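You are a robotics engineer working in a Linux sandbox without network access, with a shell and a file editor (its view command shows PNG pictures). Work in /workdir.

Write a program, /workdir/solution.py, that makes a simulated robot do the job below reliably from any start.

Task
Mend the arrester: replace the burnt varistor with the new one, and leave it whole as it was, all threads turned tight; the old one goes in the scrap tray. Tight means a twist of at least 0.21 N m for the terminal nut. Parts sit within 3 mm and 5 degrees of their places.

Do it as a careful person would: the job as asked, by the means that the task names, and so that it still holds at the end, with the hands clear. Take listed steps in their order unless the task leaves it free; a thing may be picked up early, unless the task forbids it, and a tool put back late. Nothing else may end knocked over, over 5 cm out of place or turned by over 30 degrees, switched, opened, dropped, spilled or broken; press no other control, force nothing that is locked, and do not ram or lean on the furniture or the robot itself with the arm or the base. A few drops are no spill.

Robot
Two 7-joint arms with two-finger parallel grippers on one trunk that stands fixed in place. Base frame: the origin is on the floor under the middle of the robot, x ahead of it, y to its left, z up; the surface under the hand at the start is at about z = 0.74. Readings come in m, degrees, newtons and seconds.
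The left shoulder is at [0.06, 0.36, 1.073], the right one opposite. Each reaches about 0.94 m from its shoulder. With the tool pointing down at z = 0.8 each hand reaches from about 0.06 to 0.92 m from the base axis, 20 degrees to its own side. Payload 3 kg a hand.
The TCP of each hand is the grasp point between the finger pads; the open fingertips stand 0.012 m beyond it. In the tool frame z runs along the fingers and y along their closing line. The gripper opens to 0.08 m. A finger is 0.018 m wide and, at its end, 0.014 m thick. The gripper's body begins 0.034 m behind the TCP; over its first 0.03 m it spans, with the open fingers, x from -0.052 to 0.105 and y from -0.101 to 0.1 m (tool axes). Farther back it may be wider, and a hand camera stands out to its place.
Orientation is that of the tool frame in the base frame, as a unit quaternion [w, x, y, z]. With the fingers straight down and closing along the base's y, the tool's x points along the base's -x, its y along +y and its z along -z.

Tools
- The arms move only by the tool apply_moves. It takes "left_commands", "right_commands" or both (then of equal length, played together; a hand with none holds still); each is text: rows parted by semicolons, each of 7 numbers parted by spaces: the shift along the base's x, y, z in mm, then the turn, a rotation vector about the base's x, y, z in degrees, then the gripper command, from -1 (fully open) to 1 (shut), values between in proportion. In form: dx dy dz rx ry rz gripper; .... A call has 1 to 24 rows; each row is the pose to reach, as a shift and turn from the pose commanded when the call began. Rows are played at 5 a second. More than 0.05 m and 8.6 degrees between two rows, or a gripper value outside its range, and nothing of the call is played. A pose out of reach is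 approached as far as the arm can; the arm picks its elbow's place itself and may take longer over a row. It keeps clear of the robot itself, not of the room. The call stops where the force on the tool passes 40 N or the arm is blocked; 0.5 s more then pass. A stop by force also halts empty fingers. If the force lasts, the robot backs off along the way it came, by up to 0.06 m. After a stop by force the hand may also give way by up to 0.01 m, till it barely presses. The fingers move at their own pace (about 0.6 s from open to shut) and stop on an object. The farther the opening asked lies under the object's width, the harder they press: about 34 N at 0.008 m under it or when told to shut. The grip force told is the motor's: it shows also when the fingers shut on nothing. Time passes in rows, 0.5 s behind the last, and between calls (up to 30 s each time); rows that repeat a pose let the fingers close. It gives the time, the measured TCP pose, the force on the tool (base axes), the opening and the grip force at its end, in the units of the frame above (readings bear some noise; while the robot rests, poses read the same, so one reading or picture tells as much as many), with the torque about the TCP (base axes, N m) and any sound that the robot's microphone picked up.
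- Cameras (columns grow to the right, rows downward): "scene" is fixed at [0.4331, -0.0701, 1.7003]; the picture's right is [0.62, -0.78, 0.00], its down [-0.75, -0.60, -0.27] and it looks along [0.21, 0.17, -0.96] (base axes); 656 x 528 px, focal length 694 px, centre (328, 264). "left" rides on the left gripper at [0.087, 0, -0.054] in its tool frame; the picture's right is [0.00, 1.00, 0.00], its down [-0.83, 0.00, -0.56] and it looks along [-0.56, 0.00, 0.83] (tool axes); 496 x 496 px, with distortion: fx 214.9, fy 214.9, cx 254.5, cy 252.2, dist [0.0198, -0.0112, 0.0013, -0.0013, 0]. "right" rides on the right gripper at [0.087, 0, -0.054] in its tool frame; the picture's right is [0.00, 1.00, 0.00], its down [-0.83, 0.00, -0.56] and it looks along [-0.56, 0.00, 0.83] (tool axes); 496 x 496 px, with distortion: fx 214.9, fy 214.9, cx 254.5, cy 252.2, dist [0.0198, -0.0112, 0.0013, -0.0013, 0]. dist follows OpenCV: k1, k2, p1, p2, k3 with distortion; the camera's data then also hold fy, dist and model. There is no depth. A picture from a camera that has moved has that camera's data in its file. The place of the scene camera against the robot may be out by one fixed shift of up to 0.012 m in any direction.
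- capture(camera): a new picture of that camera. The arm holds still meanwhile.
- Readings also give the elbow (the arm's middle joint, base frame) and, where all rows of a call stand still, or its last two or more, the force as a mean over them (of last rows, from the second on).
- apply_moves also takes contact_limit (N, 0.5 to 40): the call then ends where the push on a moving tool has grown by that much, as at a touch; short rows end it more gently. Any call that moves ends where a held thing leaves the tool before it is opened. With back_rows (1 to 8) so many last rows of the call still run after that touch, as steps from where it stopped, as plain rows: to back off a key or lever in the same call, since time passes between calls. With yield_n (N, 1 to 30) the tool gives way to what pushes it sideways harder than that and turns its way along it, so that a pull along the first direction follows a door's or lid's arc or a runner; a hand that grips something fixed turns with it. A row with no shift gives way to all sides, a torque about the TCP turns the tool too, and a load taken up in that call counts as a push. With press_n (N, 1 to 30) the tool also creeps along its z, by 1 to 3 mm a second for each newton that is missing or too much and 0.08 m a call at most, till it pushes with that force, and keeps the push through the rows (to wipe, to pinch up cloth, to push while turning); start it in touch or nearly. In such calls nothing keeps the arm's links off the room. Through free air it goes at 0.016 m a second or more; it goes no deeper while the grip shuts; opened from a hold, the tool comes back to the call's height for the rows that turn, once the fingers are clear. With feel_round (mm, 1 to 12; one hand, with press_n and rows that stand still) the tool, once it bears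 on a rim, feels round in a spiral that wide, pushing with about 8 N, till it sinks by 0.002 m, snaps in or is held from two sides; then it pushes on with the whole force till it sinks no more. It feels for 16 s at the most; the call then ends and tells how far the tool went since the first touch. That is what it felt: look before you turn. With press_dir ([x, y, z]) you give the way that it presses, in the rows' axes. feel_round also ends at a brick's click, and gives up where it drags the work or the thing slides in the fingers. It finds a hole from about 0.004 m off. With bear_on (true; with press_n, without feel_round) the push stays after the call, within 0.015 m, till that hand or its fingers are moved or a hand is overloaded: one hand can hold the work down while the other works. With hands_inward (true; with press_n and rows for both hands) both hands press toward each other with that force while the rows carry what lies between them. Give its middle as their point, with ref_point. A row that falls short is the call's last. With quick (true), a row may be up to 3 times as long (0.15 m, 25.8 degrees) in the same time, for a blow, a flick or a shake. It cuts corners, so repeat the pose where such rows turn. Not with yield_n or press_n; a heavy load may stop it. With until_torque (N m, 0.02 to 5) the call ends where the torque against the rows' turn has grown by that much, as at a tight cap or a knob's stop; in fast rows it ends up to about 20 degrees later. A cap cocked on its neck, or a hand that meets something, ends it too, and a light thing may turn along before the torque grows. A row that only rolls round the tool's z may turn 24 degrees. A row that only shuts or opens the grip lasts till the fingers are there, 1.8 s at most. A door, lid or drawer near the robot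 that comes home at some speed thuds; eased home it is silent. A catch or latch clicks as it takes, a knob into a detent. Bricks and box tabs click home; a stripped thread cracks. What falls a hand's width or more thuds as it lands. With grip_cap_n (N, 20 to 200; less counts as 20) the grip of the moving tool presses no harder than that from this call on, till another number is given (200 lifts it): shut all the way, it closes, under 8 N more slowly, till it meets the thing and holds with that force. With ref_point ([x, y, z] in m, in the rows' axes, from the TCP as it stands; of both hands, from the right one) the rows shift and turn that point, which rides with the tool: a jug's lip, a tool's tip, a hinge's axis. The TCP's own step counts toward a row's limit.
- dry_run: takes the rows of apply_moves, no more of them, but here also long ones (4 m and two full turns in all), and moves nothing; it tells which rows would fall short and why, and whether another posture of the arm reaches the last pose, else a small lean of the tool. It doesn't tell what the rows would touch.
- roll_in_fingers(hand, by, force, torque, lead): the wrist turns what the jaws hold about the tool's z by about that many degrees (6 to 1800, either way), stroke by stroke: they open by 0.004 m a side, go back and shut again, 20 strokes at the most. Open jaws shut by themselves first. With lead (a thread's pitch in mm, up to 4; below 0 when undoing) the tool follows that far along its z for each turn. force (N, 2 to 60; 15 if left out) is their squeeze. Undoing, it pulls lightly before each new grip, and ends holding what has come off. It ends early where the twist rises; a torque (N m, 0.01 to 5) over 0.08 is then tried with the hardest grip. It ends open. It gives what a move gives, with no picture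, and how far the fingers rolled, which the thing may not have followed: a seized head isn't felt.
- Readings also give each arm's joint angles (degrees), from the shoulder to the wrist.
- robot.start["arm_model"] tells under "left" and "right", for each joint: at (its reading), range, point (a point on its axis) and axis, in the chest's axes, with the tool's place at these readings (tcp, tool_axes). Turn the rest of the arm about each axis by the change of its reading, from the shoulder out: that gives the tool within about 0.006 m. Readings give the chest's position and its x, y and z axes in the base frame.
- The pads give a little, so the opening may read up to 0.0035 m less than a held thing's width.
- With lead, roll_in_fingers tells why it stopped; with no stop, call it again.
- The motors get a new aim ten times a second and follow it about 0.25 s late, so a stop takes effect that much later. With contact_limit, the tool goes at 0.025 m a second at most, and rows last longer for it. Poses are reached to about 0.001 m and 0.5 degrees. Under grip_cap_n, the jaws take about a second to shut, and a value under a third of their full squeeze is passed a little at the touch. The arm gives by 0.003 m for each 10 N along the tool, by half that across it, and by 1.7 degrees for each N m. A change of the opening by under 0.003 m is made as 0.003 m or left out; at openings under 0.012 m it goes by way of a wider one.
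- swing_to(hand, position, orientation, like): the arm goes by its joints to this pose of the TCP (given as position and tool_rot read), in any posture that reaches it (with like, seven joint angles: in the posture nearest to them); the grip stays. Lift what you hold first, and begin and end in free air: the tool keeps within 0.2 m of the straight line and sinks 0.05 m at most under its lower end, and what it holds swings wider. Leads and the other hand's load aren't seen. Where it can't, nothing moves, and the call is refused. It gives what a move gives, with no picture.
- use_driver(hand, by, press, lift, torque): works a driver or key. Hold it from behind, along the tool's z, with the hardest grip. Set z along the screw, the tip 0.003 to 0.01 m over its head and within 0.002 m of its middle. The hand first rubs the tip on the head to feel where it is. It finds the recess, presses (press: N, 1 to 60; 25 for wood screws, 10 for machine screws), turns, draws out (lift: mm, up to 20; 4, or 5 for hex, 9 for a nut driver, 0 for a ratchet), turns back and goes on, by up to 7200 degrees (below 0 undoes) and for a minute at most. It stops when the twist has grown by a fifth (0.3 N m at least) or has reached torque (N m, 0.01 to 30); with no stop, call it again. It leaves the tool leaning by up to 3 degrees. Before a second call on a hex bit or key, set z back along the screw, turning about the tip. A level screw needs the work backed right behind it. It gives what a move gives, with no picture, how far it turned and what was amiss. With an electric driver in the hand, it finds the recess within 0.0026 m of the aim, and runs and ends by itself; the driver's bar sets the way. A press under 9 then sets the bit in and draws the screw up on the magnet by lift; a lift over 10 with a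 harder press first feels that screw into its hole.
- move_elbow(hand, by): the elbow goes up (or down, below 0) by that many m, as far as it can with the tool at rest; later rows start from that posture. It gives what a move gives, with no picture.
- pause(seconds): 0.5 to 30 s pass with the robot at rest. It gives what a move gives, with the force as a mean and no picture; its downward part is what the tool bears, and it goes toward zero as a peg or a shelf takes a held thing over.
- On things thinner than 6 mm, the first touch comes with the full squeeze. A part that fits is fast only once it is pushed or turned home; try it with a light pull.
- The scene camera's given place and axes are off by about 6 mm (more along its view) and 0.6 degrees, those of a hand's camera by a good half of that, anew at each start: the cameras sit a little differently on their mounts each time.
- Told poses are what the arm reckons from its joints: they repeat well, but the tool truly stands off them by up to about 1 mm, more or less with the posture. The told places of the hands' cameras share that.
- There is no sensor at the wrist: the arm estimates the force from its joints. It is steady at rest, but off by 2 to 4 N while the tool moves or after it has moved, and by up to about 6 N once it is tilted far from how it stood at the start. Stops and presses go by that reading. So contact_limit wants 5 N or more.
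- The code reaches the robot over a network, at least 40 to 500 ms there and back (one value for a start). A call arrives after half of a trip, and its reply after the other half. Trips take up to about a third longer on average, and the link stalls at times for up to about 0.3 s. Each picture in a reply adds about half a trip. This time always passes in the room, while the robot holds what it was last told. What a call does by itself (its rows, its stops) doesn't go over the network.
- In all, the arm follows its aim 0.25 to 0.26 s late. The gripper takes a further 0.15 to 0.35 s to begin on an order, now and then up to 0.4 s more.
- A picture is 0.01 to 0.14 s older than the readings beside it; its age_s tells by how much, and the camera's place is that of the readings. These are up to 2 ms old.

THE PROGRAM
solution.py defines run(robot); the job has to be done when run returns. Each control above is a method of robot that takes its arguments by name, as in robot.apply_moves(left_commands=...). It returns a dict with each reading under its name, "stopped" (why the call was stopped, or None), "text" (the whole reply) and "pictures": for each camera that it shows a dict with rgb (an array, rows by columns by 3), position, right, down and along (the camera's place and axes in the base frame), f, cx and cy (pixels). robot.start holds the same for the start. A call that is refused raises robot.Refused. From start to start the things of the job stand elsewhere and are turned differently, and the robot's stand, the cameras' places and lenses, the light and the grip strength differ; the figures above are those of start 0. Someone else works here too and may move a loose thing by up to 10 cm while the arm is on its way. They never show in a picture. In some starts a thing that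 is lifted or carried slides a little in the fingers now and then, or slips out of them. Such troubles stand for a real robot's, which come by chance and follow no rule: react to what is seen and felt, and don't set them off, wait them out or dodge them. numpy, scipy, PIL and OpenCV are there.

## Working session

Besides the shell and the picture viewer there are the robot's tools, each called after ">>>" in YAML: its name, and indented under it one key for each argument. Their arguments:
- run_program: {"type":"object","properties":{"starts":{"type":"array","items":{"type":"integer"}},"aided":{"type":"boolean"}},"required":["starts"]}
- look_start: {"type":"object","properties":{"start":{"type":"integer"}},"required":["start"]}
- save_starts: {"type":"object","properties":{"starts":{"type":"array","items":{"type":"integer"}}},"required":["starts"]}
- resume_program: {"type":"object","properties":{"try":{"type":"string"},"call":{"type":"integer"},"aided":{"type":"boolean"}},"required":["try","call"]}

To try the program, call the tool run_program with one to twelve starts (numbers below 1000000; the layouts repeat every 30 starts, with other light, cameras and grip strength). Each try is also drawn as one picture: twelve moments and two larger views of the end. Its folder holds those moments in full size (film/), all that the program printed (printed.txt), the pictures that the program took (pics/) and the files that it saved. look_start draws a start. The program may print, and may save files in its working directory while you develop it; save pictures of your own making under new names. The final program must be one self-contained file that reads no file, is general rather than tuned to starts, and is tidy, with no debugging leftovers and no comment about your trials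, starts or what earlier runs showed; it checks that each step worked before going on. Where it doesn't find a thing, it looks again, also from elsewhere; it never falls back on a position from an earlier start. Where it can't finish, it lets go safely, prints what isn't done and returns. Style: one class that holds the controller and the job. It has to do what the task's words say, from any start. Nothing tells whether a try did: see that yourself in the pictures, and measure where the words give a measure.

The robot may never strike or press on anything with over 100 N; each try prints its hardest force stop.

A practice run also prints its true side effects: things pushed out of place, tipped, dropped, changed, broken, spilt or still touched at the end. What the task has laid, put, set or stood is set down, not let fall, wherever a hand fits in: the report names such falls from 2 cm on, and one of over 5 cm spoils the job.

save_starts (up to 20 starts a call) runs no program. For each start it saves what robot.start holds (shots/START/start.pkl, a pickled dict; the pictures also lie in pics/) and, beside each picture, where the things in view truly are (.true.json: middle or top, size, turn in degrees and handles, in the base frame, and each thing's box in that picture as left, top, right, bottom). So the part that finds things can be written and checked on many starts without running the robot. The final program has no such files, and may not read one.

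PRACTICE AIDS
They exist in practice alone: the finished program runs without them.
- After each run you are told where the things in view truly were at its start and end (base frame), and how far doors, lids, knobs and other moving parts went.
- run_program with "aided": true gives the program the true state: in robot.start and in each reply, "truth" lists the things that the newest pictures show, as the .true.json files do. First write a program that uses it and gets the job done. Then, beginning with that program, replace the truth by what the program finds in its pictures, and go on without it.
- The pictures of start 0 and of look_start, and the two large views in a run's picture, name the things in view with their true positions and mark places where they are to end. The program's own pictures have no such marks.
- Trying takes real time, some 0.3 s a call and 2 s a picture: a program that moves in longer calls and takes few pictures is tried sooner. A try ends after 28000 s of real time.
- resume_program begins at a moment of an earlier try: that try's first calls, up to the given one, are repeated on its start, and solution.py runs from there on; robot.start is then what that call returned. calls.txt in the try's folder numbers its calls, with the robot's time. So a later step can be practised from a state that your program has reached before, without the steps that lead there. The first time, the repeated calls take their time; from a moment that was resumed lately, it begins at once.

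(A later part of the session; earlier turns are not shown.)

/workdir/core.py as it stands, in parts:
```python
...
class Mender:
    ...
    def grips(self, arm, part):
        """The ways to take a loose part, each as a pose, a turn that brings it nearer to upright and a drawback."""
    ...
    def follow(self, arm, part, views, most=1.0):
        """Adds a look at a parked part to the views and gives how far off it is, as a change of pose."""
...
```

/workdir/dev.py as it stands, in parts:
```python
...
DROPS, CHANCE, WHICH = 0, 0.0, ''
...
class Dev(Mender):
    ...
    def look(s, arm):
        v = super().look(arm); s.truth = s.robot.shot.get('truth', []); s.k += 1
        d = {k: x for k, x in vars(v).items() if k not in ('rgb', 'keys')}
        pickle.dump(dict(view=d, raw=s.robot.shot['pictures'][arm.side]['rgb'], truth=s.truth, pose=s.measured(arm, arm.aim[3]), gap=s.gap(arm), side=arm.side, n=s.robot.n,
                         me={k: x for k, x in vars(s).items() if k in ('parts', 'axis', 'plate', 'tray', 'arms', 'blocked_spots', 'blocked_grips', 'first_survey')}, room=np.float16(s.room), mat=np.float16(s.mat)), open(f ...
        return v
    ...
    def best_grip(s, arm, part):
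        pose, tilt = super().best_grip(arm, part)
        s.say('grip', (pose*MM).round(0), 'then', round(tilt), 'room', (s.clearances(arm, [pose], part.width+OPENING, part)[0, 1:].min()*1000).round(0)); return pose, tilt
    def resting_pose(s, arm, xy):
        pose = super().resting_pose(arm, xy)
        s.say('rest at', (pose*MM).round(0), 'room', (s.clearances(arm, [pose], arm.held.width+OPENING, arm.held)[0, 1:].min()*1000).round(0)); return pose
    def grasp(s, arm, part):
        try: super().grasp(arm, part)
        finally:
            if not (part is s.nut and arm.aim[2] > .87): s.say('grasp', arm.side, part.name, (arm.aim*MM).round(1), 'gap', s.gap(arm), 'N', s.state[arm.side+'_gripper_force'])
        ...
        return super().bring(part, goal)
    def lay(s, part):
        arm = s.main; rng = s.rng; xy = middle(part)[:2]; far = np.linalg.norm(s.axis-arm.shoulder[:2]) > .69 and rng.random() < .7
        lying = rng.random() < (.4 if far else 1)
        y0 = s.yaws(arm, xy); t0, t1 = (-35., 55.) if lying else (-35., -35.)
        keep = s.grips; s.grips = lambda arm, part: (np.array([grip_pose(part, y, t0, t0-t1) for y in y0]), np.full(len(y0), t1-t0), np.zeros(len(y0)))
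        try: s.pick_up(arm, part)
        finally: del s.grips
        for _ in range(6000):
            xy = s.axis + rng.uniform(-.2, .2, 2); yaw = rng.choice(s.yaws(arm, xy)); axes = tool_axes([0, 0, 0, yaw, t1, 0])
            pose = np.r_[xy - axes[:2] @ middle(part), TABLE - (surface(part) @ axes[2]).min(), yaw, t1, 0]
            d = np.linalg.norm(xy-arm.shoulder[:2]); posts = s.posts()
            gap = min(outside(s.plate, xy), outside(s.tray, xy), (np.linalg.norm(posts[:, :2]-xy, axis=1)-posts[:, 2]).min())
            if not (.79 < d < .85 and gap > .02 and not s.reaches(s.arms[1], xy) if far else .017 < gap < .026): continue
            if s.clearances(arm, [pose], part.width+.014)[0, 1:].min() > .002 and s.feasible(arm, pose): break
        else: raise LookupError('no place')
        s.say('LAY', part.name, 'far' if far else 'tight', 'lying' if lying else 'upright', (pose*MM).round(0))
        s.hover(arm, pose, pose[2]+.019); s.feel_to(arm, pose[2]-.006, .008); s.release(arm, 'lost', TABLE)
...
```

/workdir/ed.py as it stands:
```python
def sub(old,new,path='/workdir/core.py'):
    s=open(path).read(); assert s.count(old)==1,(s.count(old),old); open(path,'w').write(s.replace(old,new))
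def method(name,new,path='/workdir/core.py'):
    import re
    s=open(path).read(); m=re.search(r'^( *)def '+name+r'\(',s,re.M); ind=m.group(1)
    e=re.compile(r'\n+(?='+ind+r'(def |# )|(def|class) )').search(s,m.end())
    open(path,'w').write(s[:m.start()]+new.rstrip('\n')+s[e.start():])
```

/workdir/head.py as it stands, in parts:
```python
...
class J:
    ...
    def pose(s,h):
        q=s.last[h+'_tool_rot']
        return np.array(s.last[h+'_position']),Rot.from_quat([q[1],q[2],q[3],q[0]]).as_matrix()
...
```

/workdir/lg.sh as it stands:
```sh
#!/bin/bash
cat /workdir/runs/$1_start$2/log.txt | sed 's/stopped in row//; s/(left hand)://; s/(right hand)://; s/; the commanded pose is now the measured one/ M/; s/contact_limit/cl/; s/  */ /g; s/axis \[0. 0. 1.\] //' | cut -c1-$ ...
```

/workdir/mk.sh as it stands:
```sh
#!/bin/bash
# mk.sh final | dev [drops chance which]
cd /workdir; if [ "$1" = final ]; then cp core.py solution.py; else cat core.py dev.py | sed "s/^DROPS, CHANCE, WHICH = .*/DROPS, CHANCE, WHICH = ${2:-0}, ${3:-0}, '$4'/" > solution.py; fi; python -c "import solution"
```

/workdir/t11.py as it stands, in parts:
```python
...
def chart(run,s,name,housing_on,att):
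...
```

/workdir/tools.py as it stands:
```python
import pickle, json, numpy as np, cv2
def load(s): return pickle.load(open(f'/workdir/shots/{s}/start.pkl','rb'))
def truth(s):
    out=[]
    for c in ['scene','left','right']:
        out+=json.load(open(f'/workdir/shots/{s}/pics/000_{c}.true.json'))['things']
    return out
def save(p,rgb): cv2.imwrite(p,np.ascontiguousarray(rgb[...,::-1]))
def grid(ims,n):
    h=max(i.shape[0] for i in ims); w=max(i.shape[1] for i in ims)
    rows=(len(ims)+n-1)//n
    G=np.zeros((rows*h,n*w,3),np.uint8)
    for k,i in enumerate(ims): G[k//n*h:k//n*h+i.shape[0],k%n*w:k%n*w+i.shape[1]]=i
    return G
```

>>> run_program:
  starts: [36,61,65,69,67,74,76,63]
  aided: true

```text
start 36: the program ran to its end; ended at 732 s after 431 calls; force stops 0; side effects: none; picture: runs/028_start36/film.png
truly, at the start (base frame, m): varistor middle [0.471, 0.041, 0.751], turned -76.0 degrees; arrester housing middle [0.55, 0.03, 0.815], turned -90.0 degrees; terminal nut middle [0.55, 0.03, 0.876], turned -90.0 degrees; scrap tray top [0.593, -0.141, 0.743], turned -99.0 degrees; spark guard middle [0.57, 0.465, 0.824], turned -90.0 degrees; tail resistor middle [0.555, -0.37, 0.787], turned -75.0 degrees; blue capacitor middle [0.64, -0.37, 0.787], turned -102.0 degrees; scrap tray middle [0.593, -0.141, 0.757], turned -99.0 degrees; leaflet middle [0.782, -0.039, 0.873], turned -86.0 degrees; dome nut middle [0.43, 0.43, 0.752], turned -90.0 degrees; support insulator middle [0.64, -0.45, 0.787], turned -82.0 degrees; connecting cup middle [0.47, -0.37, 0.757], turned -98.0 degrees; dome nut middle [0.43, 0.505, 0.752], turned -90.0 degrees; connecting cup middle [0.555, -0.45, 0.757], turned -105.0 degrees; connecting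 cup middle [0.47, -0.45, 0.757], turned -70.0 degrees; yellow capacitor middle [0.64, -0.53, 0.787], turned -95.0 degrees
truly, at the end (base frame, m): arrester housing middle [0.55, 0.029, 0.815], turned -90.0 degrees; terminal nut middle [0.55, 0.03, 0.876], turned 92.0 degrees; burnt varistor middle [0.59, -0.137, 0.754], turned 70.0 degrees; scrap tray top [0.593, -0.141, 0.743], turned -99.0 degrees; spark guard middle [0.57, 0.465, 0.824], turned -90.0 degrees; dome nut middle [0.43, 0.43, 0.752], turned -90.0 degrees; dome nut middle [0.43, 0.505, 0.752], turned -90.0 degrees; connecting cup middle [0.47, -0.45, 0.757], turned -70.0 degrees; tail resistor middle [0.555, -0.37, 0.787], turned -75.0 degrees; connecting cup middle [0.47, -0.37, 0.757], turned -98.0 degrees; connecting cup middle [0.47, -0.53, 0.757], turned -90.0 degrees; connecting cup middle [0.555, -0.45, 0.757], turned -105.0 degrees; connecting cup middle [0.555, -0.53, 0.757], turned -80.0 degrees; support insulator middle [0.64, -0.45, 0.787], turned -82.0 degrees; blue capacitor middle [0.64, -0.37, 0.787], turned -102.0 degrees; yellow capacitor middle [0.64, -0.53, 0.787], turned -95.0 degrees
The arrester is mended.

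start 61: the program ran to its end; ended at 1050 s after 612 calls; force stops 0; side effects: none; picture: runs/028_start61/film.png
truly, at the start (base frame, m): varistor middle [0.77, 0.05, 0.751], turned -35.0 degrees; arrester housing middle [0.7, -0.02, 0.815], turned -90.0 degrees; terminal nut middle [0.7, -0.02, 0.876], turned -90.0 degrees; scrap tray top [0.708, -0.22, 0.743], turned -129.0 degrees; spark guard middle [0.72, 0.415, 0.824], turned -90.0 degrees; dome nut middle [0.58, 0.38, 0.752], turned -90.0 degrees; connecting cup middle [0.62, -0.42, 0.757], turned -98.0 degrees; dome nut middle [0.58, 0.455, 0.752], turned -90.0 degrees; scrap tray middle [0.708, -0.22, 0.757], turned -129.0 degrees
truly, at the end (base frame, m): arrester housing middle [0.7, -0.02, 0.815], turned -90.0 degrees; terminal nut middle [0.7, -0.02, 0.876], turned 100.0 degrees; burnt varistor middle [0.71, -0.212, 0.754], turned 20.0 degrees; scrap tray top [0.708, -0.22, 0.743], turned -129.0 degrees; dome nut middle [0.58, 0.455, 0.752], turned -90.0 degrees; dome nut middle [0.58, 0.38, 0.752], turned -90.0 degrees; connecting cup middle [0.62, -0.42, 0.757], turned -98.0 degrees; spark guard middle [0.72, 0.415, 0.824], turned -90.0 degrees; connecting cup middle [0.62, -0.5, 0.757], turned -70.0 degrees; connecting cup middle [0.62, -0.58, 0.757], turned -90.0 degrees
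The arrester is mended.

start 65: the program ran to its end; ended at 815 s after 460 calls; force stops 0; side effects: none; picture: runs/028_start65/film.png
truly, at the start (base frame, m): varistor middle [0.725, 0.24, 0.751], turned -155.0 degrees; arrester housing middle [0.7, 0.13, 0.815], turned -90.0 degrees; terminal nut middle [0.7, 0.13, 0.876], turned -90.0 degrees; scrap tray top [0.651, -0.088, 0.743], turned -99.0 degrees; tail resistor middle [0.705, -0.27, 0.787], turned -75.0 degrees; connecting cup middle [0.62, -0.27, 0.757], turned -98.0 degrees; scrap tray middle [0.651, -0.088, 0.757], turned -99.0 degrees; connecting cup middle [0.62, -0.35, 0.757], turned -70.0 degrees; blue capacitor middle [0.79, -0.27, 0.787], turned -102.0 degrees; connecting cup middle [0.705, -0.35, 0.757], turned -105.0 degrees; support insulator middle [0.79, -0.35, 0.787], turned -82.0 degrees; connecting cup middle [0.62, -0.43, 0.757], turned -90.0 degrees
truly, at the end (base frame, m): arrester housing middle [0.701, 0.129, 0.815], turned -90.0 degrees; terminal nut middle [0.7, 0.13, 0.876], turned 102.0 degrees; burnt varistor middle [0.661, -0.103, 0.754], turned -110.0 degrees; scrap tray top [0.651, -0.088, 0.743], turned -99.0 degrees; connecting cup middle [0.62, -0.43, 0.757], turned -90.0 degrees; connecting cup middle [0.62, -0.35, 0.757], turned -70.0 degrees
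The arrester is mended.

start 69: the program ran to its end; ended at 741 s after 467 calls; force stops 0; side effects: none; picture: runs/028_start69/film.png
truly, at the start (base frame, m): varistor middle [0.771, 0.118, 0.751], turned 4.0 degrees; arrester housing middle [0.7, -0.02, 0.815], turned -90.0 degrees; terminal nut middle [0.7, -0.02, 0.876], turned -90.0 degrees; scrap tray top [0.695, -0.207, 0.743], turned -72.0 degrees; spark guard middle [0.72, 0.415, 0.824], turned -90.0 degrees; scrap tray middle [0.695, -0.207, 0.757], turned -72.0 degrees; connecting cup middle [0.62, -0.42, 0.757], turned -98.0 degrees; dome nut middle [0.58, 0.38, 0.752], turned -90.0 degrees; tail resistor middle [0.705, -0.42, 0.787], turned -75.0 degrees; dome nut middle [0.58, 0.455, 0.752], turned -90.0 degrees
truly, at the end (base frame, m): arrester housing middle [0.7, -0.02, 0.815], turned -90.0 degrees; terminal nut middle [0.7, -0.02, 0.876], turned 88.0 degrees; burnt varistor middle [0.697, -0.202, 0.754], turned -10.0 degrees; scrap tray top [0.695, -0.207, 0.743], turned -72.0 degrees; dome nut middle [0.58, 0.455, 0.752], turned -90.0 degrees; dome nut middle [0.58, 0.38, 0.752], turned -90.0 degrees; connecting cup middle [0.62, -0.42, 0.757], turned -98.0 degrees; spark guard middle [0.72, 0.415, 0.824], turned -90.0 degrees; connecting cup middle [0.62, -0.5, 0.757], turned -70.0 degrees; connecting cup middle [0.62, -0.58, 0.757], turned -90.0 degrees
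The arrester is mended.

start 67: the program ran to its end; ended at 481 s after 277 calls; force stops 0; side effects: none; picture: runs/028_start67/film.png
truly, at the start (base frame, m): varistor middle [0.551, 0.124, 0.751], turned -71.0 degrees; arrester housing middle [0.5, -0.02, 0.815], turned -90.0 degrees; terminal nut middle [0.5, -0.02, 0.876], turned -90.0 degrees; scrap tray top [0.423, -0.169, 0.743], turned -104.0 degrees; spark guard middle [0.52, 0.415, 0.824], turned -90.0 degrees; tail resistor middle [0.505, -0.42, 0.787], turned -75.0 degrees; scrap tray middle [0.423, -0.169, 0.757], turned -104.0 degrees; blue capacitor middle [0.59, -0.42, 0.787], turned -102.0 degrees; connecting cup middle [0.42, -0.42, 0.757], turned -98.0 degrees; leaflet middle [0.745, -0.132, 0.873], turned -81.0 degrees; dome nut middle [0.38, 0.38, 0.752], turned -90.0 degrees; support insulator middle [0.59, -0.5, 0.787], turned -82.0 degrees
truly, at the end (base frame, m): arrester housing middle [0.5, -0.02, 0.815], turned -90.0 degrees; terminal nut middle [0.5, -0.02, 0.876], turned 100.0 degrees; burnt varistor middle [0.435, -0.163, 0.754], turned -41.0 degrees; scrap tray top [0.423, -0.169, 0.743], turned -104.0 degrees; tail resistor middle [0.505, -0.42, 0.787], turned -75.0 degrees; dome nut middle [0.38, 0.455, 0.752], turned -90.0 degrees; connecting cup middle [0.42, -0.42, 0.757], turned -98.0 degrees; connecting cup middle [0.42, -0.5, 0.757], turned -70.0 degrees; dome nut middle [0.38, 0.38, 0.752], turned -90.0 degrees; connecting cup middle [0.505, -0.5, 0.757], turned -105.0 degrees; blue capacitor middle [0.59, -0.42, 0.787], turned -102.0 degrees; support insulator middle [0.59, -0.5, 0.787], turned -82.0 degrees; connecting cup middle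 [0.42, -0.58, 0.757], turned -90.0 degrees; connecting cup middle [0.505, -0.58, 0.757], turned -80.0 degrees; yellow capacitor middle [0.59, -0.58, 0.787], turned -95.0 degrees
The arrester is mended.

start 74: the program ran to its end; ended at 596 s after 337 calls; force stops 2, the hardest at 40 N; side effects: none; picture: runs/028_start74/film.png
truly, at the start (base frame, m): varistor middle [0.401, 0.118, 0.751], turned -7.0 degrees; arrester housing middle [0.5, 0.18, 0.815], turned -90.0 degrees; terminal nut middle [0.5, 0.18, 0.876], turned -90.0 degrees; scrap tray top [0.51, -0.043, 0.743], turned -82.0 degrees; scrap tray middle [0.51, -0.043, 0.757], turned -82.0 degrees; spark guard middle [0.52, 0.615, 0.824], turned -90.0 degrees; tail resistor middle [0.505, -0.22, 0.787], turned -75.0 degrees; blue capacitor middle [0.59, -0.22, 0.787], turned -102.0 degrees; connecting cup middle [0.42, -0.22, 0.757], turned -98.0 degrees; support insulator middle [0.59, -0.3, 0.787], turned -82.0 degrees; connecting cup middle [0.505, -0.3, 0.757], turned -105.0 degrees; dome nut middle [0.38, 0.58, 0.752], turned -90.0 degrees; connecting cup middle [0.42, -0.3, 0.757], turned -70.0 degrees; leaflet middle [0.78, 0.194, 0.873], turned -75.0 degrees
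truly, at the end (base frame, m): arrester housing middle [0.5, 0.18, 0.815], turned -90.0 degrees; terminal nut middle [0.5, 0.18, 0.876], turned 85.0 degrees; burnt varistor middle [0.521, -0.031, 0.754], turned -10.0 degrees; scrap tray top [0.51, -0.043, 0.743], turned -82.0 degrees; connecting cup middle [0.42, -0.38, 0.757], turned -90.0 degrees; connecting cup middle [0.505, -0.38, 0.757], turned -80.0 degrees; yellow capacitor middle [0.59, -0.38, 0.787], turned -95.0 degrees; connecting cup middle [0.42, -0.3, 0.757], turned -70.0 degrees; connecting cup middle [0.505, -0.3, 0.757], turned -105.0 degrees; support insulator middle [0.59, -0.3, 0.787], turned -82.0 degrees; tail resistor middle [0.505, -0.22, 0.787], turned -75.0 degrees; connecting cup middle [0.42, -0.22, 0.757], turned -98.0 degrees
The arrester is mended.

start 76: the program ran to its end; ended at 812 s after 606 calls; force stops 1, the hardest at 40 N; side effects: none; picture: runs/028_start76/film.png
truly, at the start (base frame, m): varistor middle [0.411, 0.021, 0.751], turned -23.0 degrees; arrester housing middle [0.45, 0.13, 0.815], turned -90.0 degrees; terminal nut middle [0.45, 0.13, 0.876], turned -90.0 degrees; scrap tray top [0.502, -0.042, 0.743], turned -94.0 degrees; leaflet middle [0.704, 0.262, 0.873], turned -98.0 degrees; spark guard middle [0.47, 0.565, 0.824], turned -90.0 degrees; blue capacitor middle [0.54, -0.27, 0.787], turned -102.0 degrees; scrap tray middle [0.502, -0.042, 0.757], turned -94.0 degrees; tail resistor middle [0.455, -0.27, 0.787], turned -75.0 degrees
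truly, at the end (base frame, m): arrester housing middle [0.449, 0.13, 0.815], turned -90.0 degrees; terminal nut middle [0.45, 0.13, 0.876], turned 91.0 degrees; burnt varistor middle [0.507, -0.046, 0.754], turned -120.0 degrees; scrap tray top [0.502, -0.042, 0.743], turned -94.0 degrees; spark guard middle [0.47, 0.565, 0.824], turned -90.0 degrees; yellow capacitor middle [0.54, -0.43, 0.787], turned -95.0 degrees; connecting cup middle [0.37, -0.43, 0.757], turned -90.0 degrees; connecting cup middle [0.455, -0.43, 0.757], turned -80.0 degrees; support insulator middle [0.54, -0.35, 0.787], turned -82.0 degrees; dome nut middle [0.33, 0.53, 0.752], turned -90.0 degrees; connecting cup middle [0.37, -0.35, 0.757], turned -70.0 degrees; connecting cup middle [0.455, -0.35, 0.757], turned -105.0 degrees; tail resistor middle [0.455, -0.27, 0.787], turned -75.0 degrees; blue capacitor middle [0.54, -0.27, 0.787], turned -102.0 degrees; connecting cup middle [0.37, -0.27, 0.757], turned -98.0 degrees
The arrester is mended.

start 63: the program ran to its end; ended at 700 s after 454 calls; force stops 0; side effects: none; picture: runs/028_start63/film.png
truly, at the start (base frame, m): varistor middle [0.585, 0.133, 0.751], turned 119.0 degrees; arrester housing middle [0.7, 0.18, 0.815], turned -90.0 degrees; terminal nut middle [0.7, 0.18, 0.876], turned -90.0 degrees; scrap tray top [0.699, -0.037, 0.743], turned -79.0 degrees; tail resistor middle [0.705, -0.22, 0.787], turned -75.0 degrees; connecting cup middle [0.62, -0.22, 0.757], turned -98.0 degrees; scrap tray middle [0.699, -0.037, 0.757], turned -79.0 degrees; connecting cup middle [0.62, -0.3, 0.757], turned -70.0 degrees; dome nut middle [0.58, 0.58, 0.752], turned -90.0 degrees; blue capacitor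 middle [0.79, -0.22, 0.787], turned -102.0 degrees
truly, at the end (base frame, m): arrester housing middle [0.699, 0.18, 0.815], turned -90.0 degrees; terminal nut middle [0.7, 0.18, 0.876], turned 99.0 degrees; burnt varistor middle [0.713, -0.031, 0.754], turned -20.0 degrees; scrap tray top [0.699, -0.037, 0.743], turned -79.0 degrees; dome nut middle [0.58, 0.58, 0.752], turned -90.0 degrees; connecting cup middle [0.62, -0.38, 0.757], turned -90.0 degrees
The arrester is mended.
```

```bash
cd /workdir; cp core.py core_v4.py; for s in 36 61 65 69 67 74 76 63; do echo "-- $s"; ./lg.sh 028 $s 135 | grep -E "LAY|Trying|GLIDE|40 N|SLID|examine.*varistor|grip .*then [^0]|grip .* -?[1-9][0-9]\. +0\.\] " | sed 's/err.*tilt/tilt/'; done
```

```text
-- 36
[136 230s] grip [ 464. 36. 759. -139. -35. 0.] then 55 room -1.0
[145 246s] LAY failed the fingers met something over the new varistor
[173 286s] examine#25 left new varistor [471.3 40.6 751.1] [('1/-144', 0.82, 200), ('84/146', 0.43, -9)] tilt 0 yaw
[195 322s] grip [444. 119. 759. -13. -35. 0.] then 55 room 28.0
[206 337s] LAY varistor tight lying [ 399. -140. 751. -152. 55. 0.]
[237 395s] examine#37 left varistor [ 401.3 -131.3 754.8] [('89/28', 0.95, 112), ('4/-29', 0.48, 12)] tilt 90 yaw -
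[240 398s] grip [ 406. -129. 759. -152. 55. 0.] then 55 room 5.0
[274 454s] examine#41 left varistor [389.8 240.4 755.2] [('90/-2', 0.84, 194), ('91/99', 0.46, 6)] tilt 90 yaw 88
[276 457s] grip [ 398. 240. 759. -182. -35. 0.] then 55 room 32.0
[304 500s] examine#45 left varistor [380.8 100.2 750.6] [('1/45', 0.82, 210), ('88/45', 0.42, -10)] tilt 0 yaw 29
-- 61
[131 244s] examine#16 right burnt varistor [591.1 149.9 751. ] [('0/115', 0.79, 194)] tilt 0 yaw -130
[150 275s] grip [768. 46. 759. -90. -35. 0.] then 55 room 1.0
[164 301s] LAY failed no place
[189 341s] examine#26 left new varistor [529.8 220.6 755. ] [('90/40', 0.84, 191), ('11/-35', 0.39, -32)] tilt 90 
[214 387s] examine#30 left new varistor [530.8 119.6 755.2] [('91/149', 0.85, 165), ('102/75', 0.4, -19)] tilt 90 ya
[239 432s] examine#34 left new varistor [590.9 169.4 754.9] [('92/157', 0.79, 143), ('100/65', 0.38, -25)] tilt 90 
[273 475s] examine#38 left new varistor [759.9 139.3 754.6] [('90/108', 0.82, 180), ('91/27', 0.42, -16)] tilt 90 y
[297 513s] examine#42 left new varistor [790.6 210. 755.1] [('90/67', 0.83, 138), ('10/35', 0.37, -44)] tilt 90 yaw 
[324 561s] examine#46 left new varistor [710.8 200.3 755.2] [('90/29', 0.82, 182), ('91/109', 0.4, -22)] tilt 90 yaw
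[327 564s] grip [ 704. 196. 759. -151. 55. 0.] then -35 room 14.0
[358 612s] examine#50 left new varistor [690.2 179.5 751.1] [('1/49', 0.82, 212), ('100/81', 0.43, -9)] tilt 180 yaw 
[376 642s] grip [593. 59. 759. -21. -35. 0.] then 55 room 29.0
[387 659s] LAY varistor tight lying [ 540. -123. 751. -171. 55. 0.]
[418 717s] examine#62 left varistor [ 547.5 -121.9 755.2] [('89/8', 0.88, 131), ('87/87', 0.47, 7)] tilt 90 yaw 99
[420 719s] grip [ 552. -121. 759. -172. 55. 0.] then 55 room 6.0
[458 775s] examine#66 left varistor [688.9 192.1 755.4] [('90/29', 0.88, 213), ('86/117', 0.43, -9)] tilt 90 yaw 119
[460 778s] grip [ 696. 196. 759. -151. -35. 0.] then 55 room 12.0
[491 827s] examine#70 left varistor [531.7 30.1 750.8] [('1/113', 0.76, 175), ('100/67', 0.44, -6)] tilt 180 yaw 89
-- 65
[121 227s] grip [728. 234. 759. -85. -35. 0.] then 55 room 13.0
[133 246s] LAY new varistor tight lying [775. 200. 751. 75. 55. 0.]
[165 302s] examine#22 left new varistor [771.6 185.2 755.3] [('91/80', 0.79, 129), ('2/-94', 0.37, -43)] tilt 90 yaw
[191 346s] examine#26 left new varistor [808.8 307.1 755. ] [('91/151', 0.74, 144), ('86/48', 0.39, -30)] tilt 90 y
[215 388s] examine#30 left new varistor [540.5 336.4 755. ] [('90/1', 0.9, 183), ('91/109', 0.35, -48)] tilt 90 yaw 
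[217 391s] grip [ 549. 337. 759. -179. -35. 0.] then 55 room 9.0
[247 441s] examine#34 left new varistor [540.5 -99.7 751.1] [('1/132', 0.84, 222), ('81/15', 0.35, -49)] no truth
[265 471s] grip [573. 238. 759. -39. -35. 0.] then 55 room 25.0
[276 490s] LAY varistor tight lying [676. 294. 751. 41. 55. 0.]
[305 537s] examine#46 left varistor [675.6 290.6 754.8] [('89/41', 0.78, 168), ('87/121', 0.38, -38)] tilt 90 yaw -
[307 540s] grip [ 682. 296. 759. -139. -35. 0.] then 54 room 23.0
[337 588s] examine#50 left varistor [540.2 340.7 750.8] [('1/37', 0.82, 208), ('95/97', 0.38, -33)] tilt 0 yaw -18
-- 69
Trying again: the nut slipped out of the fingers.
[142 245s] examine#17 right burnt varistor [589.2 168.9 751. ] [('0/170', 0.74, 165)] tilt 0 yaw -111
[160 270s] grip [775. 122. 759. -30. -35. 0.] then 55 room 20.0
[172 291s] LAY new varistor tight lying [ 506. -75. 751. -170. 55. 0.]
[203 342s] examine#30 left new varistor [515.4 -74.2 754.9] [('90/10', 0.88, 136), ('88/104', 0.44, -3)] tilt 90 y
[205 344s] grip [ 507. -76. 759. -170. 55. 0.] then -35 room 21.0
[235 389s] examine#34 left new varistor [540.2 170.5 750.9] [('1/-9', 0.85, 225), ('88/65', 0.44, -3)] tilt 0 yaw 
[255 417s] grip [583. 87. 759. -46. -35. 0.] then 55 room 23.0
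[264 429s] LAY failed no place
[289 463s] examine#43 left varistor [532. 166. 754.7] [('91/34', 0.85, 192), ('83/127', 0.42, -13)] tilt 90 yaw 124
[291 466s] grip [ 525. 162. 759. -146. 55. 0.] then -34 room 72.0
[320 506s] examine#47 left varistor [530. 120.5 750.9] [('1/-27', 0.87, 234), ('90/61', 0.4, -19)] tilt 0 yaw -158
Trying again: the varistor slipped out of the fingers.
[349 542s] examine#56 left varistor [486.3 71. 750.8] [('1/-1', 0.82, 209), ('103/35', 0.45, 0)] tilt 0 yaw -130
-- 67
[122 213s] grip [ 552. 116. 759. -116. -35. 0.] then 55 room 35.0
[127 224s] LAY failed the new varistor has moved
Trying again: the new varistor has moved.
[148 255s] grip [394. 58. 759. -16. -35. 0.] then 55 room 30.0
[152 262s] GLIDE [394. 58.5 792.1 -16.1 -35. 0. ] miss [ 0.4 -0.5 111.2 -0.2 0.7 0.4] [36.7, -0.2, -0.1, 150.1, -101.5, 11.9, 118.8]
[152 262s] LAY failed the left hand did not get where it was sent
-- 74
[122 224s] grip [405. 119. 759. 13. -35. 0.] then 55 room 27.0
[132 239s] LAY new varistor tight lying [421. 95. 751. -97. 55. 0.]
[162 288s] examine#22 left new varistor [420.3 103.8 754.9] [('91/84', 0.84, 160), ('87/3', 0.52, 27)] tilt 90 yaw
[164 290s] grip [419. 96. 759. -96. 55. 0.] then -34 room 12.0
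[194 336s] examine#26 left new varistor [330.8 -20. 750.7] [('1/-19', 0.85, 225), ('103/19', 0.42, -14)] tilt 0 yaw 
[213 367s] grip [413. 278. 759. -27. -35. 0.] then 55 room 31.0
[218 378s] GLIDE [413.4 278.1 792.1 -27.4 -35. 0. ] miss [ 1.9 0.1 111.1 0. 0.9 -0.1] [94.2, -35.7, -74.7, 173.6, 52.6, -32.6, -71.8]
[218 378s] LAY failed the left hand did not get where it was sent
[219 380s] GLIDE [415.3 278.2 903.2 -27.3 0. 0. ] miss [ -0.3 -0.2 0.6 0.2 -26.4 -0.4] [76.1, -17.1, -49.8, 164.9, 86.5, -11.4, -91.9]
Trying again: the left hand did not get where it was sent.
[294 545s] play {} [ 499.8 179.8 880.4 -169.9 0.3 0. ] F [1.4, 0.2, -0.8] gap 0.0311 14 the force on the tool passed its limit at 40 N 
-- 76
[121 221s] grip [416. 25. 759. 14. -35. 0.] then 55 room 8.0
[133 238s] LAY new varistor tight lying [319. 16. 751. -76. 55. 0.]
[162 284s] examine#22 left new varistor [317.1 22.1 754.9] [('91/102', 0.84, 213), ('87/24', 0.36, -32)] tilt 90 ya
[164 287s] grip [319. 14. 759. -78. 55. 0.] then -34 room 12.0
[193 331s] examine#26 left new varistor [290.1 -20.6 750.4] [('1/176', 0.82, 213), ('103/40', 0.44, -5)] tilt 0 ya
Trying again: the new varistor slipped out of the fingers.
[222 374s] examine#35 left new varistor [285.6 -23.1 750.6] [('0/-107', 0.8, 199), ('100/17', 0.34, -49)] tilt 0 y
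[241 405s] grip [333. 60. 759. 6. -35. 0.] then 55 room 45.0
[259 423s] LAY failed no place
[422 497s] examine#44 left varistor [291.7 -19.9 754.8] [('88/144', 0.77, 161), ('91/65', 0.42, -16)] tilt 90 yaw -
Trying again: the varistor slipped out of the fingers.
[451 540s] examine#51 left varistor [302.9 -64.8 754.7] [('90/118', 0.74, 131), ('81/42', 0.33, -56)] tilt 90 yaw 3
[453 543s] grip [ 307. -72. 759. -242. -35. 0.] then 55 room 12.0
[482 587s] examine#55 left varistor [299.9 60.9 750.4] [('1/-162', 0.7, 142), ('99/52', 0.42, -15)] tilt 0 yaw 27
-- 63
[123 204s] grip [587. 135. 759. 9. -35. 0.] then 55 room 15.0
[133 217s] LAY new varistor tight lying [ 562. 172. 751. -111. 55. 0.]
[163 259s] examine#22 left new varistor [571.7 172.5 754.6] [('89/69', 0.85, 154), ('3/-45', 0.37, -45)] tilt 90 ya
[190 295s] examine#26 left new varistor [528.2 362.5 754.1] [('90/-22', 0.75, 148), ('85/58', 0.41, -19)] tilt 90 y
[192 297s] grip [521. 365. 758. -22. -35. 0.] then 55 room 60.0
[222 342s] examine#30 left new varistor [530.1 450.3 750.4] [('1/6', 0.73, 158), ('99/119', 0.42, -15)] no truth
[239 369s] grip [574. 219. 759. -4. -35. 0.] then 55 room 41.0
[250 386s] LAY varistor tight lying [666. 324. 751. 56. 55. 0.]
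[279 429s] examine#42 left varistor [661. 316.2 754.6] [('90/58', 0.79, 166), ('95/141', 0.39, -31)] tilt 90 yaw -34
[306 464s] examine#46 left varistor [529.7 357.5 754.8] [('90/177', 0.82, 153), ('97/104', 0.34, -45)] tilt 90 yaw 
[308 467s] grip [ 538. 357. 759. -183. -35. 0.] then 55 room 13.0
[336 504s] examine#50 left varistor [529.8 240.5 750.3] [('1/-32', 0.8, 201), ('102/83', 0.38, -30)] tilt 0 yaw 4
```

```bash
cd /workdir && ./lg.sh 028 74 200 | tail -12; echo; grep -n "passed its\|force" runs/028_start76/log.txt | grep -v touch | cut -c1-260; grep -c . runs/028_start76/log.txt; ./lg.sh 028 76 160 | sed -n '/LAY failed no/,/examine#51/p'; echo; ./lg.sh 028 61 120 | sed -n '/LAY failed no/,/examine#50/p' | grep -E "grip|rest|exam"
```

```text
[255 448s] measure#36 nut True [490.8 319.7 749. ] 0/46 score 0.95 err [0.8 0.7 0. ] tilt 0 yaw -170
[257 451s] measure#37 nut True [490.7 319.5 749. ] 0/46 score 0.85 err [0.7 0.5 0. ] tilt 0 yaw -170
[258 454s] grasp left nut [490.5 319.4 753.8 -87. -0. 0.1] gap 0.031 N 39.3
[261 463s] start thread [-10.0]
[262 466s] play {'cl': 7} [500.3 179.6 890.8 72.3 0.3 0.1] F [1.6, 0.5, -1.2] gap 0.031 11 the force on the tool passed its limit at 40 N (the readings are from after the stop) M
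[263 470s] play {'press_n': 5} [ 500.5 179.9 888.9 -207.5 0.4 0.1] F [-0.5, 0.3, 1.4] gap 0.031 
[264 472s] play {'cl': 7} [ 500.5 179.9 888.9 -207.3 0.4 0.1] F [0.3, -1.1, -2.3] gap 0.031 3 touch; line
[294 545s] play {} [ 499.8 179.8 880.4 -169.9 0.3 0. ] F [1.4, 0.2, -0.8] gap 0.0311 14 the force on the tool passed its limit at 40 N (the readings are from after the stop) M
[315 570s] twist 0.722 [85.0]
[333 588s] twist 0.19 [85.0]
[336 590s] on rod#38 nut -0.0 score 0.83 err [ 0.4 -0.3 0. ] tilt 0 yaw 85
The arrester is mended.

108:[562 759s]   play {} [ 450.9  129.8  880.7 -157.9   -0.2   -0.2] F [-0.5, -0.6, 0.8] gap 0.0313 stopped in row 13 (left hand): the force on the tool passed its limit at 40 N (the readings are from after the stop); the commanded pose is now the measured one
112
[259 423s] LAY failed no place
[259 423s] == carry varistor hand -> arrester
[399 423s] rest at [297. -24. 751. -34. 55. 0.] room 27.0
[405 477s] play {'cl': 7} [296.6 -24.4 757.2 -34.5 55.3 0. ] F [-1.4, -1.6, -0.9] gap 0.0293 9 touch; line
[406 478s] play {'cl': 7} [296.3 -24.5 757.1 -34.5 55.1 -0. ] F [-1.1, -1.5, -0.1] gap 0.0293 3 touch; line
[422 497s] examine#44 left varistor [291.7 -19.9 754.8] [('88/144', 0.77, 161), ('91/65', 0.42, -16)] err [ 0.7 0.1 -0.2] tilt 90 yaw -125
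[422 497s] == carry varistor astray -> arrester
[424 500s] grip [ 288. -17. 755. -216. 0. 0.] then 0 room 38.0
[427 508s] grasp left varistor [ 287.6 -17.1 755. -215.6 0. 0.1] gap 0.029 N 32.2
[430 509s] rest at [ 336. -77. 755. -216. 0. 0.] room 25.0
[431 511s] play {} [ 335.6 -77.1 774.7 -215.6 0.2 -0.2] F [-1.3, -1.2, 0.6] gap 0.0189 3 the held thing left the tool M
Trying again: the varistor slipped out of the fingers.
[440 527s] sighting#47 varistor [ 0.3 -0.06] 0.97 err [ 1.3 1. -5. ] tilt 90 yaw 30
[451 540s] examine#51 left varistor [302.9 -64.8 754.7] [('90/118', 0.74, 131), ('81/42', 0.33, -56)] err [-0.1 0.2 -0.3] tilt 90 yaw 30

[164 301s] == carry new varistor hand -> arrester
[166 301s] rest at [ 524. 215. 751. -140. 55. 0.] room 45.0
[189 341s] examine#26 left new varistor [529.8 220.6 755. ] [('90/40', 0.84, 191), ('11/-35', 0.39, -32)] err [-0.2 -0.4
[189 341s] == carry new varistor astray -> arrester
[190 344s] grip [534. 224. 755. 40. 0. 0.] then 0 room 52.0
[196 355s] rest at [ 526. 122. 755. -210. 0. 0.] room 38.0
[214 387s] examine#30 left new varistor [530.8 119.6 755.2] [('91/149', 0.85, 165), ('102/75', 0.4, -19)] err [-0.2 0.6 
[214 387s] == carry new varistor astray -> arrester
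[215 390s] grip [535. 117. 755. -31. 0. 0.] then 0 room 33.0
[221 401s] rest at [ 585. 172. 755. -201. 0. 0.] room 27.0
[239 432s] examine#34 left new varistor [590.9 169.4 754.9] [('92/157', 0.79, 143), ('100/65', 0.38, -25)] err [-0.1 0.4
[239 432s] == carry new varistor astray -> arrester
[240 434s] grip [ 596. 167. 755. -203. 0. 0.] then 0 room 27.0
[254 443s] rest at [759. 145. 755. -73. 0. 0.] room 31.0
[273 475s] examine#38 left new varistor [759.9 139.3 754.6] [('90/108', 0.82, 180), ('91/27', 0.42, -16)] err [-0.1 0.3 
[273 475s] == carry new varistor astray -> arrester
[274 478s] grip [761. 135. 755. -72. 0. 0.] then 0 room 31.0
[280 488s] rest at [ 788. 206. 755. -112. 0. 0.] room 25.0
[297 513s] examine#42 left new varistor [790.6 210. 755.1] [('90/67', 0.83, 138), ('10/35', 0.37, -44)] err [ 0.6 -0. 0.
[297 513s] == carry new varistor astray -> arrester
[298 516s] grip [793. 215. 755. 67. 0. 0.] then 0 room 47.0
[304 528s] rest at [ 705. 198. 755. -153. 0. 0.] room 27.0
[324 561s] examine#46 left new varistor [710.8 200.3 755.2] [('90/29', 0.82, 182), ('91/109', 0.4, -22)] err [-0.2 0.3 0
[324 561s] == carry new varistor astray -> arrester
[327 564s] grip [ 704. 196. 759. -151. 55. 0.] then -35 room 14.0
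[336 579s] rest at [ 693. 182. 759. -141. -35. 0.] room 30.0
[358 612s] examine#50 left new varistor [690.2 179.5 751.1] [('1/49', 0.82, 212), ('100/81', 0.43, -9)] err [0.2 0.5 0.1
```

```bash
cd /workdir && python - <<'E'
from ed import sub, method
sub("""    errors = [(lean - goal + 180) % 360 - 180 for goal in ([0] if abs(lean) < 105 else [90, -90])]
""","""    goals = [0, 180] if part.reversible else [0] if abs(lean) < 105 else [90, -90]
    errors = [(lean - goal + 180) % 360 - 180 for goal in goals]
""")
sub("""            self.blocked_grips.append(np.r_[arm.aim[:2], z, arm.aim[3:]])
""","")
sub("""        (pose, tilt), views = self.best_grip(arm, part), []
""","""        (pose, tilt), views = self.best_grip(arm, part), []
        self.failed_grips.append(pose)
""")
sub("""        pose += self.follow(arm, part, views, 0.012)
""","""        pose = pose + self.follow(arm, part, views, 0.012)
""")
sub("""        self.grasp(arm, part)
        part.tilt = tilt
""","""        self.grasp(arm, part)
        self.failed_grips.pop()
        part.tilt = tilt
""")
sub("self.blocked_spots, self.blocked_grips = [], []","self.blocked_spots, self.failed_grips = [], []")
sub("""        for blocked in self.blocked_grips:
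            drawbacks += 2 * np.exp(-np.sum(((poses - blocked) / np.repeat([0.008, 15], 3)) ** 2, axis=1))""","""        for failed in self.failed_grips:
            drawbacks += 2 * np.exp(-np.sum(((poses - failed) / np.repeat([0.008, 15], 3)) ** 2, axis=1))""")
sub("""        part, pose = arm.held, self.resting_pose(arm, spots)
""","""        part, pose = arm.held, self.resting_pose(arm, spots)
        self.blocked_spots.append(pose[:2])
""")
sub("""            self.blocked_spots.append(pose[:2])
            raise LookupError(f'the {part.name} found no firm ground')
""","""            raise LookupError(f'the {part.name} found no firm ground')
        self.blocked_spots.pop()
""")
E
sed -i 's/blocked_grips/failed_grips/' dev.py lk.py; grep -n "failed_grips\|blocked_spots" core.py; sed -n '/def set_down/,/def park/p' core.py
```

```text
394:        self.blocked_spots, self.failed_grips = [], []
602:        for failed in self.failed_grips:
606:            self.blocked_spots.append(middle(part)[:2])
671:        margins += [np.linalg.norm(spots - spot, axis=1) - 0.08 for spot in self.blocked_spots]
953:        self.failed_grips.append(pose)
960:        self.failed_grips.pop()
1014:        self.blocked_spots.append(pose[:2])
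1020:        self.blocked_spots.pop()
    def set_down(self, arm, spots, place):
        """Lowers the held part by feel till it rests, lets go and looks whether it has stayed."""
        part, pose = arm.held, self.resting_pose(arm, spots)
        self.blocked_spots.append(pose[:2])
        self.hover(arm, pose, pose[2] + 0.019)
        self.feel_to(arm, pose[2] - 0.006, 0.008)
        if not -0.0045 < self.height(arm) - pose[2] < 0.014:
            self.rise(arm, arm.aim[2] + 0.02)
            raise LookupError(f'the {part.name} found no firm ground')
        self.blocked_spots.pop()
        self.release(arm, place, self.ground(pose[:2]))
        if place == 'tray':
            self.find_in_tray(arm, part)
        elif pose[4] or part.axes[2, 2] < 0.99:
            self.locate(part)
        else:
            self.follow(arm, part, [])

    def park(self, arm, *others):
```

```bash
cd /workdir && python - <<'E'
from ed import sub, method
sub("margins += [np.linalg.norm(spots - spot, axis=1) - 0.08 for spot in self.blocked_spots]","margins += [0.5 * (np.linalg.norm(spots - spot, axis=1) - 0.08) for spot in self.blocked_spots]")
sub("""        for _ in range(24):
            try:
                if part.place == 'lost':""","""        self.blocked_spots, self.failed_grips = [], []
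        for _ in range(24):
            try:
                if part.place == 'lost':""")
E
cat > t12.py <<'E'
from t11 import *
save('v/a.png',grid([chart('028',*a) for a in [('61','var',0,'up'),('69','var',0,'up'),('65','var',0,'side')]],3))
E
python t12.py
```

```text
61 var up 710 <1: 0.104 <-4: 0.055
69 var up 757 <1: 0.129 <-4: 0.075
65 var side 779 <1: 0.262 <-4: 0.126
```

View /workdir/v/a.png

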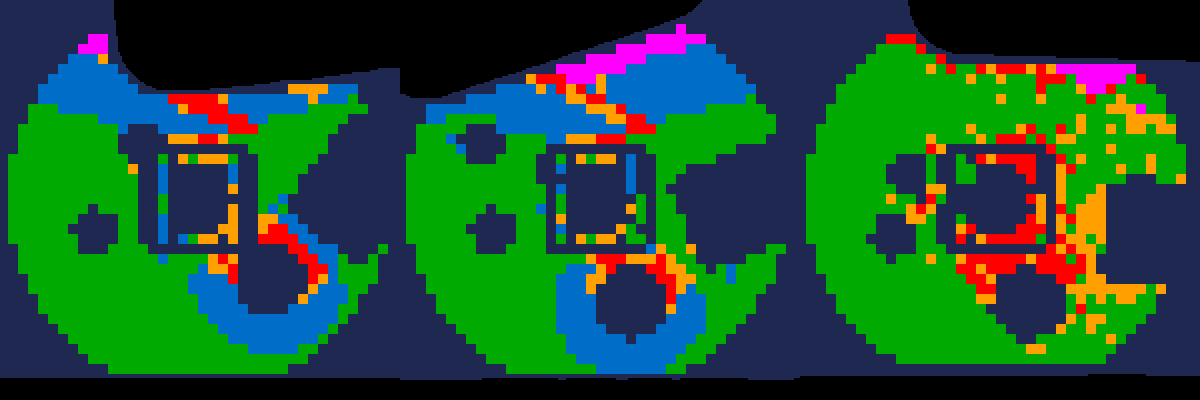

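```bash
cd /workdir && python - <<'E'
from ed import sub
P='/workdir/dev.py'
sub("> .69 and rng.random() < .7",">.69 and part is s.spare",P)
sub("lying = rng.random() < (.4 if far else 1)","lying = not far",P)
sub("    def lay(s, part):","""    def grips(s, arm, part):
        poses, turns, drawbacks = super().grips(arm, part)
        if WHICH.startswith('lay') and part.reversible and not part.scrap and part.axes[2, 2] > .99: drawbacks = drawbacks - .3*(drawbacks == .85)
        return poses, turns, drawbacks
    def lay(s, part):""",P)
E
./mk.sh dev 1 0 lay
```

```text
(no output)
```

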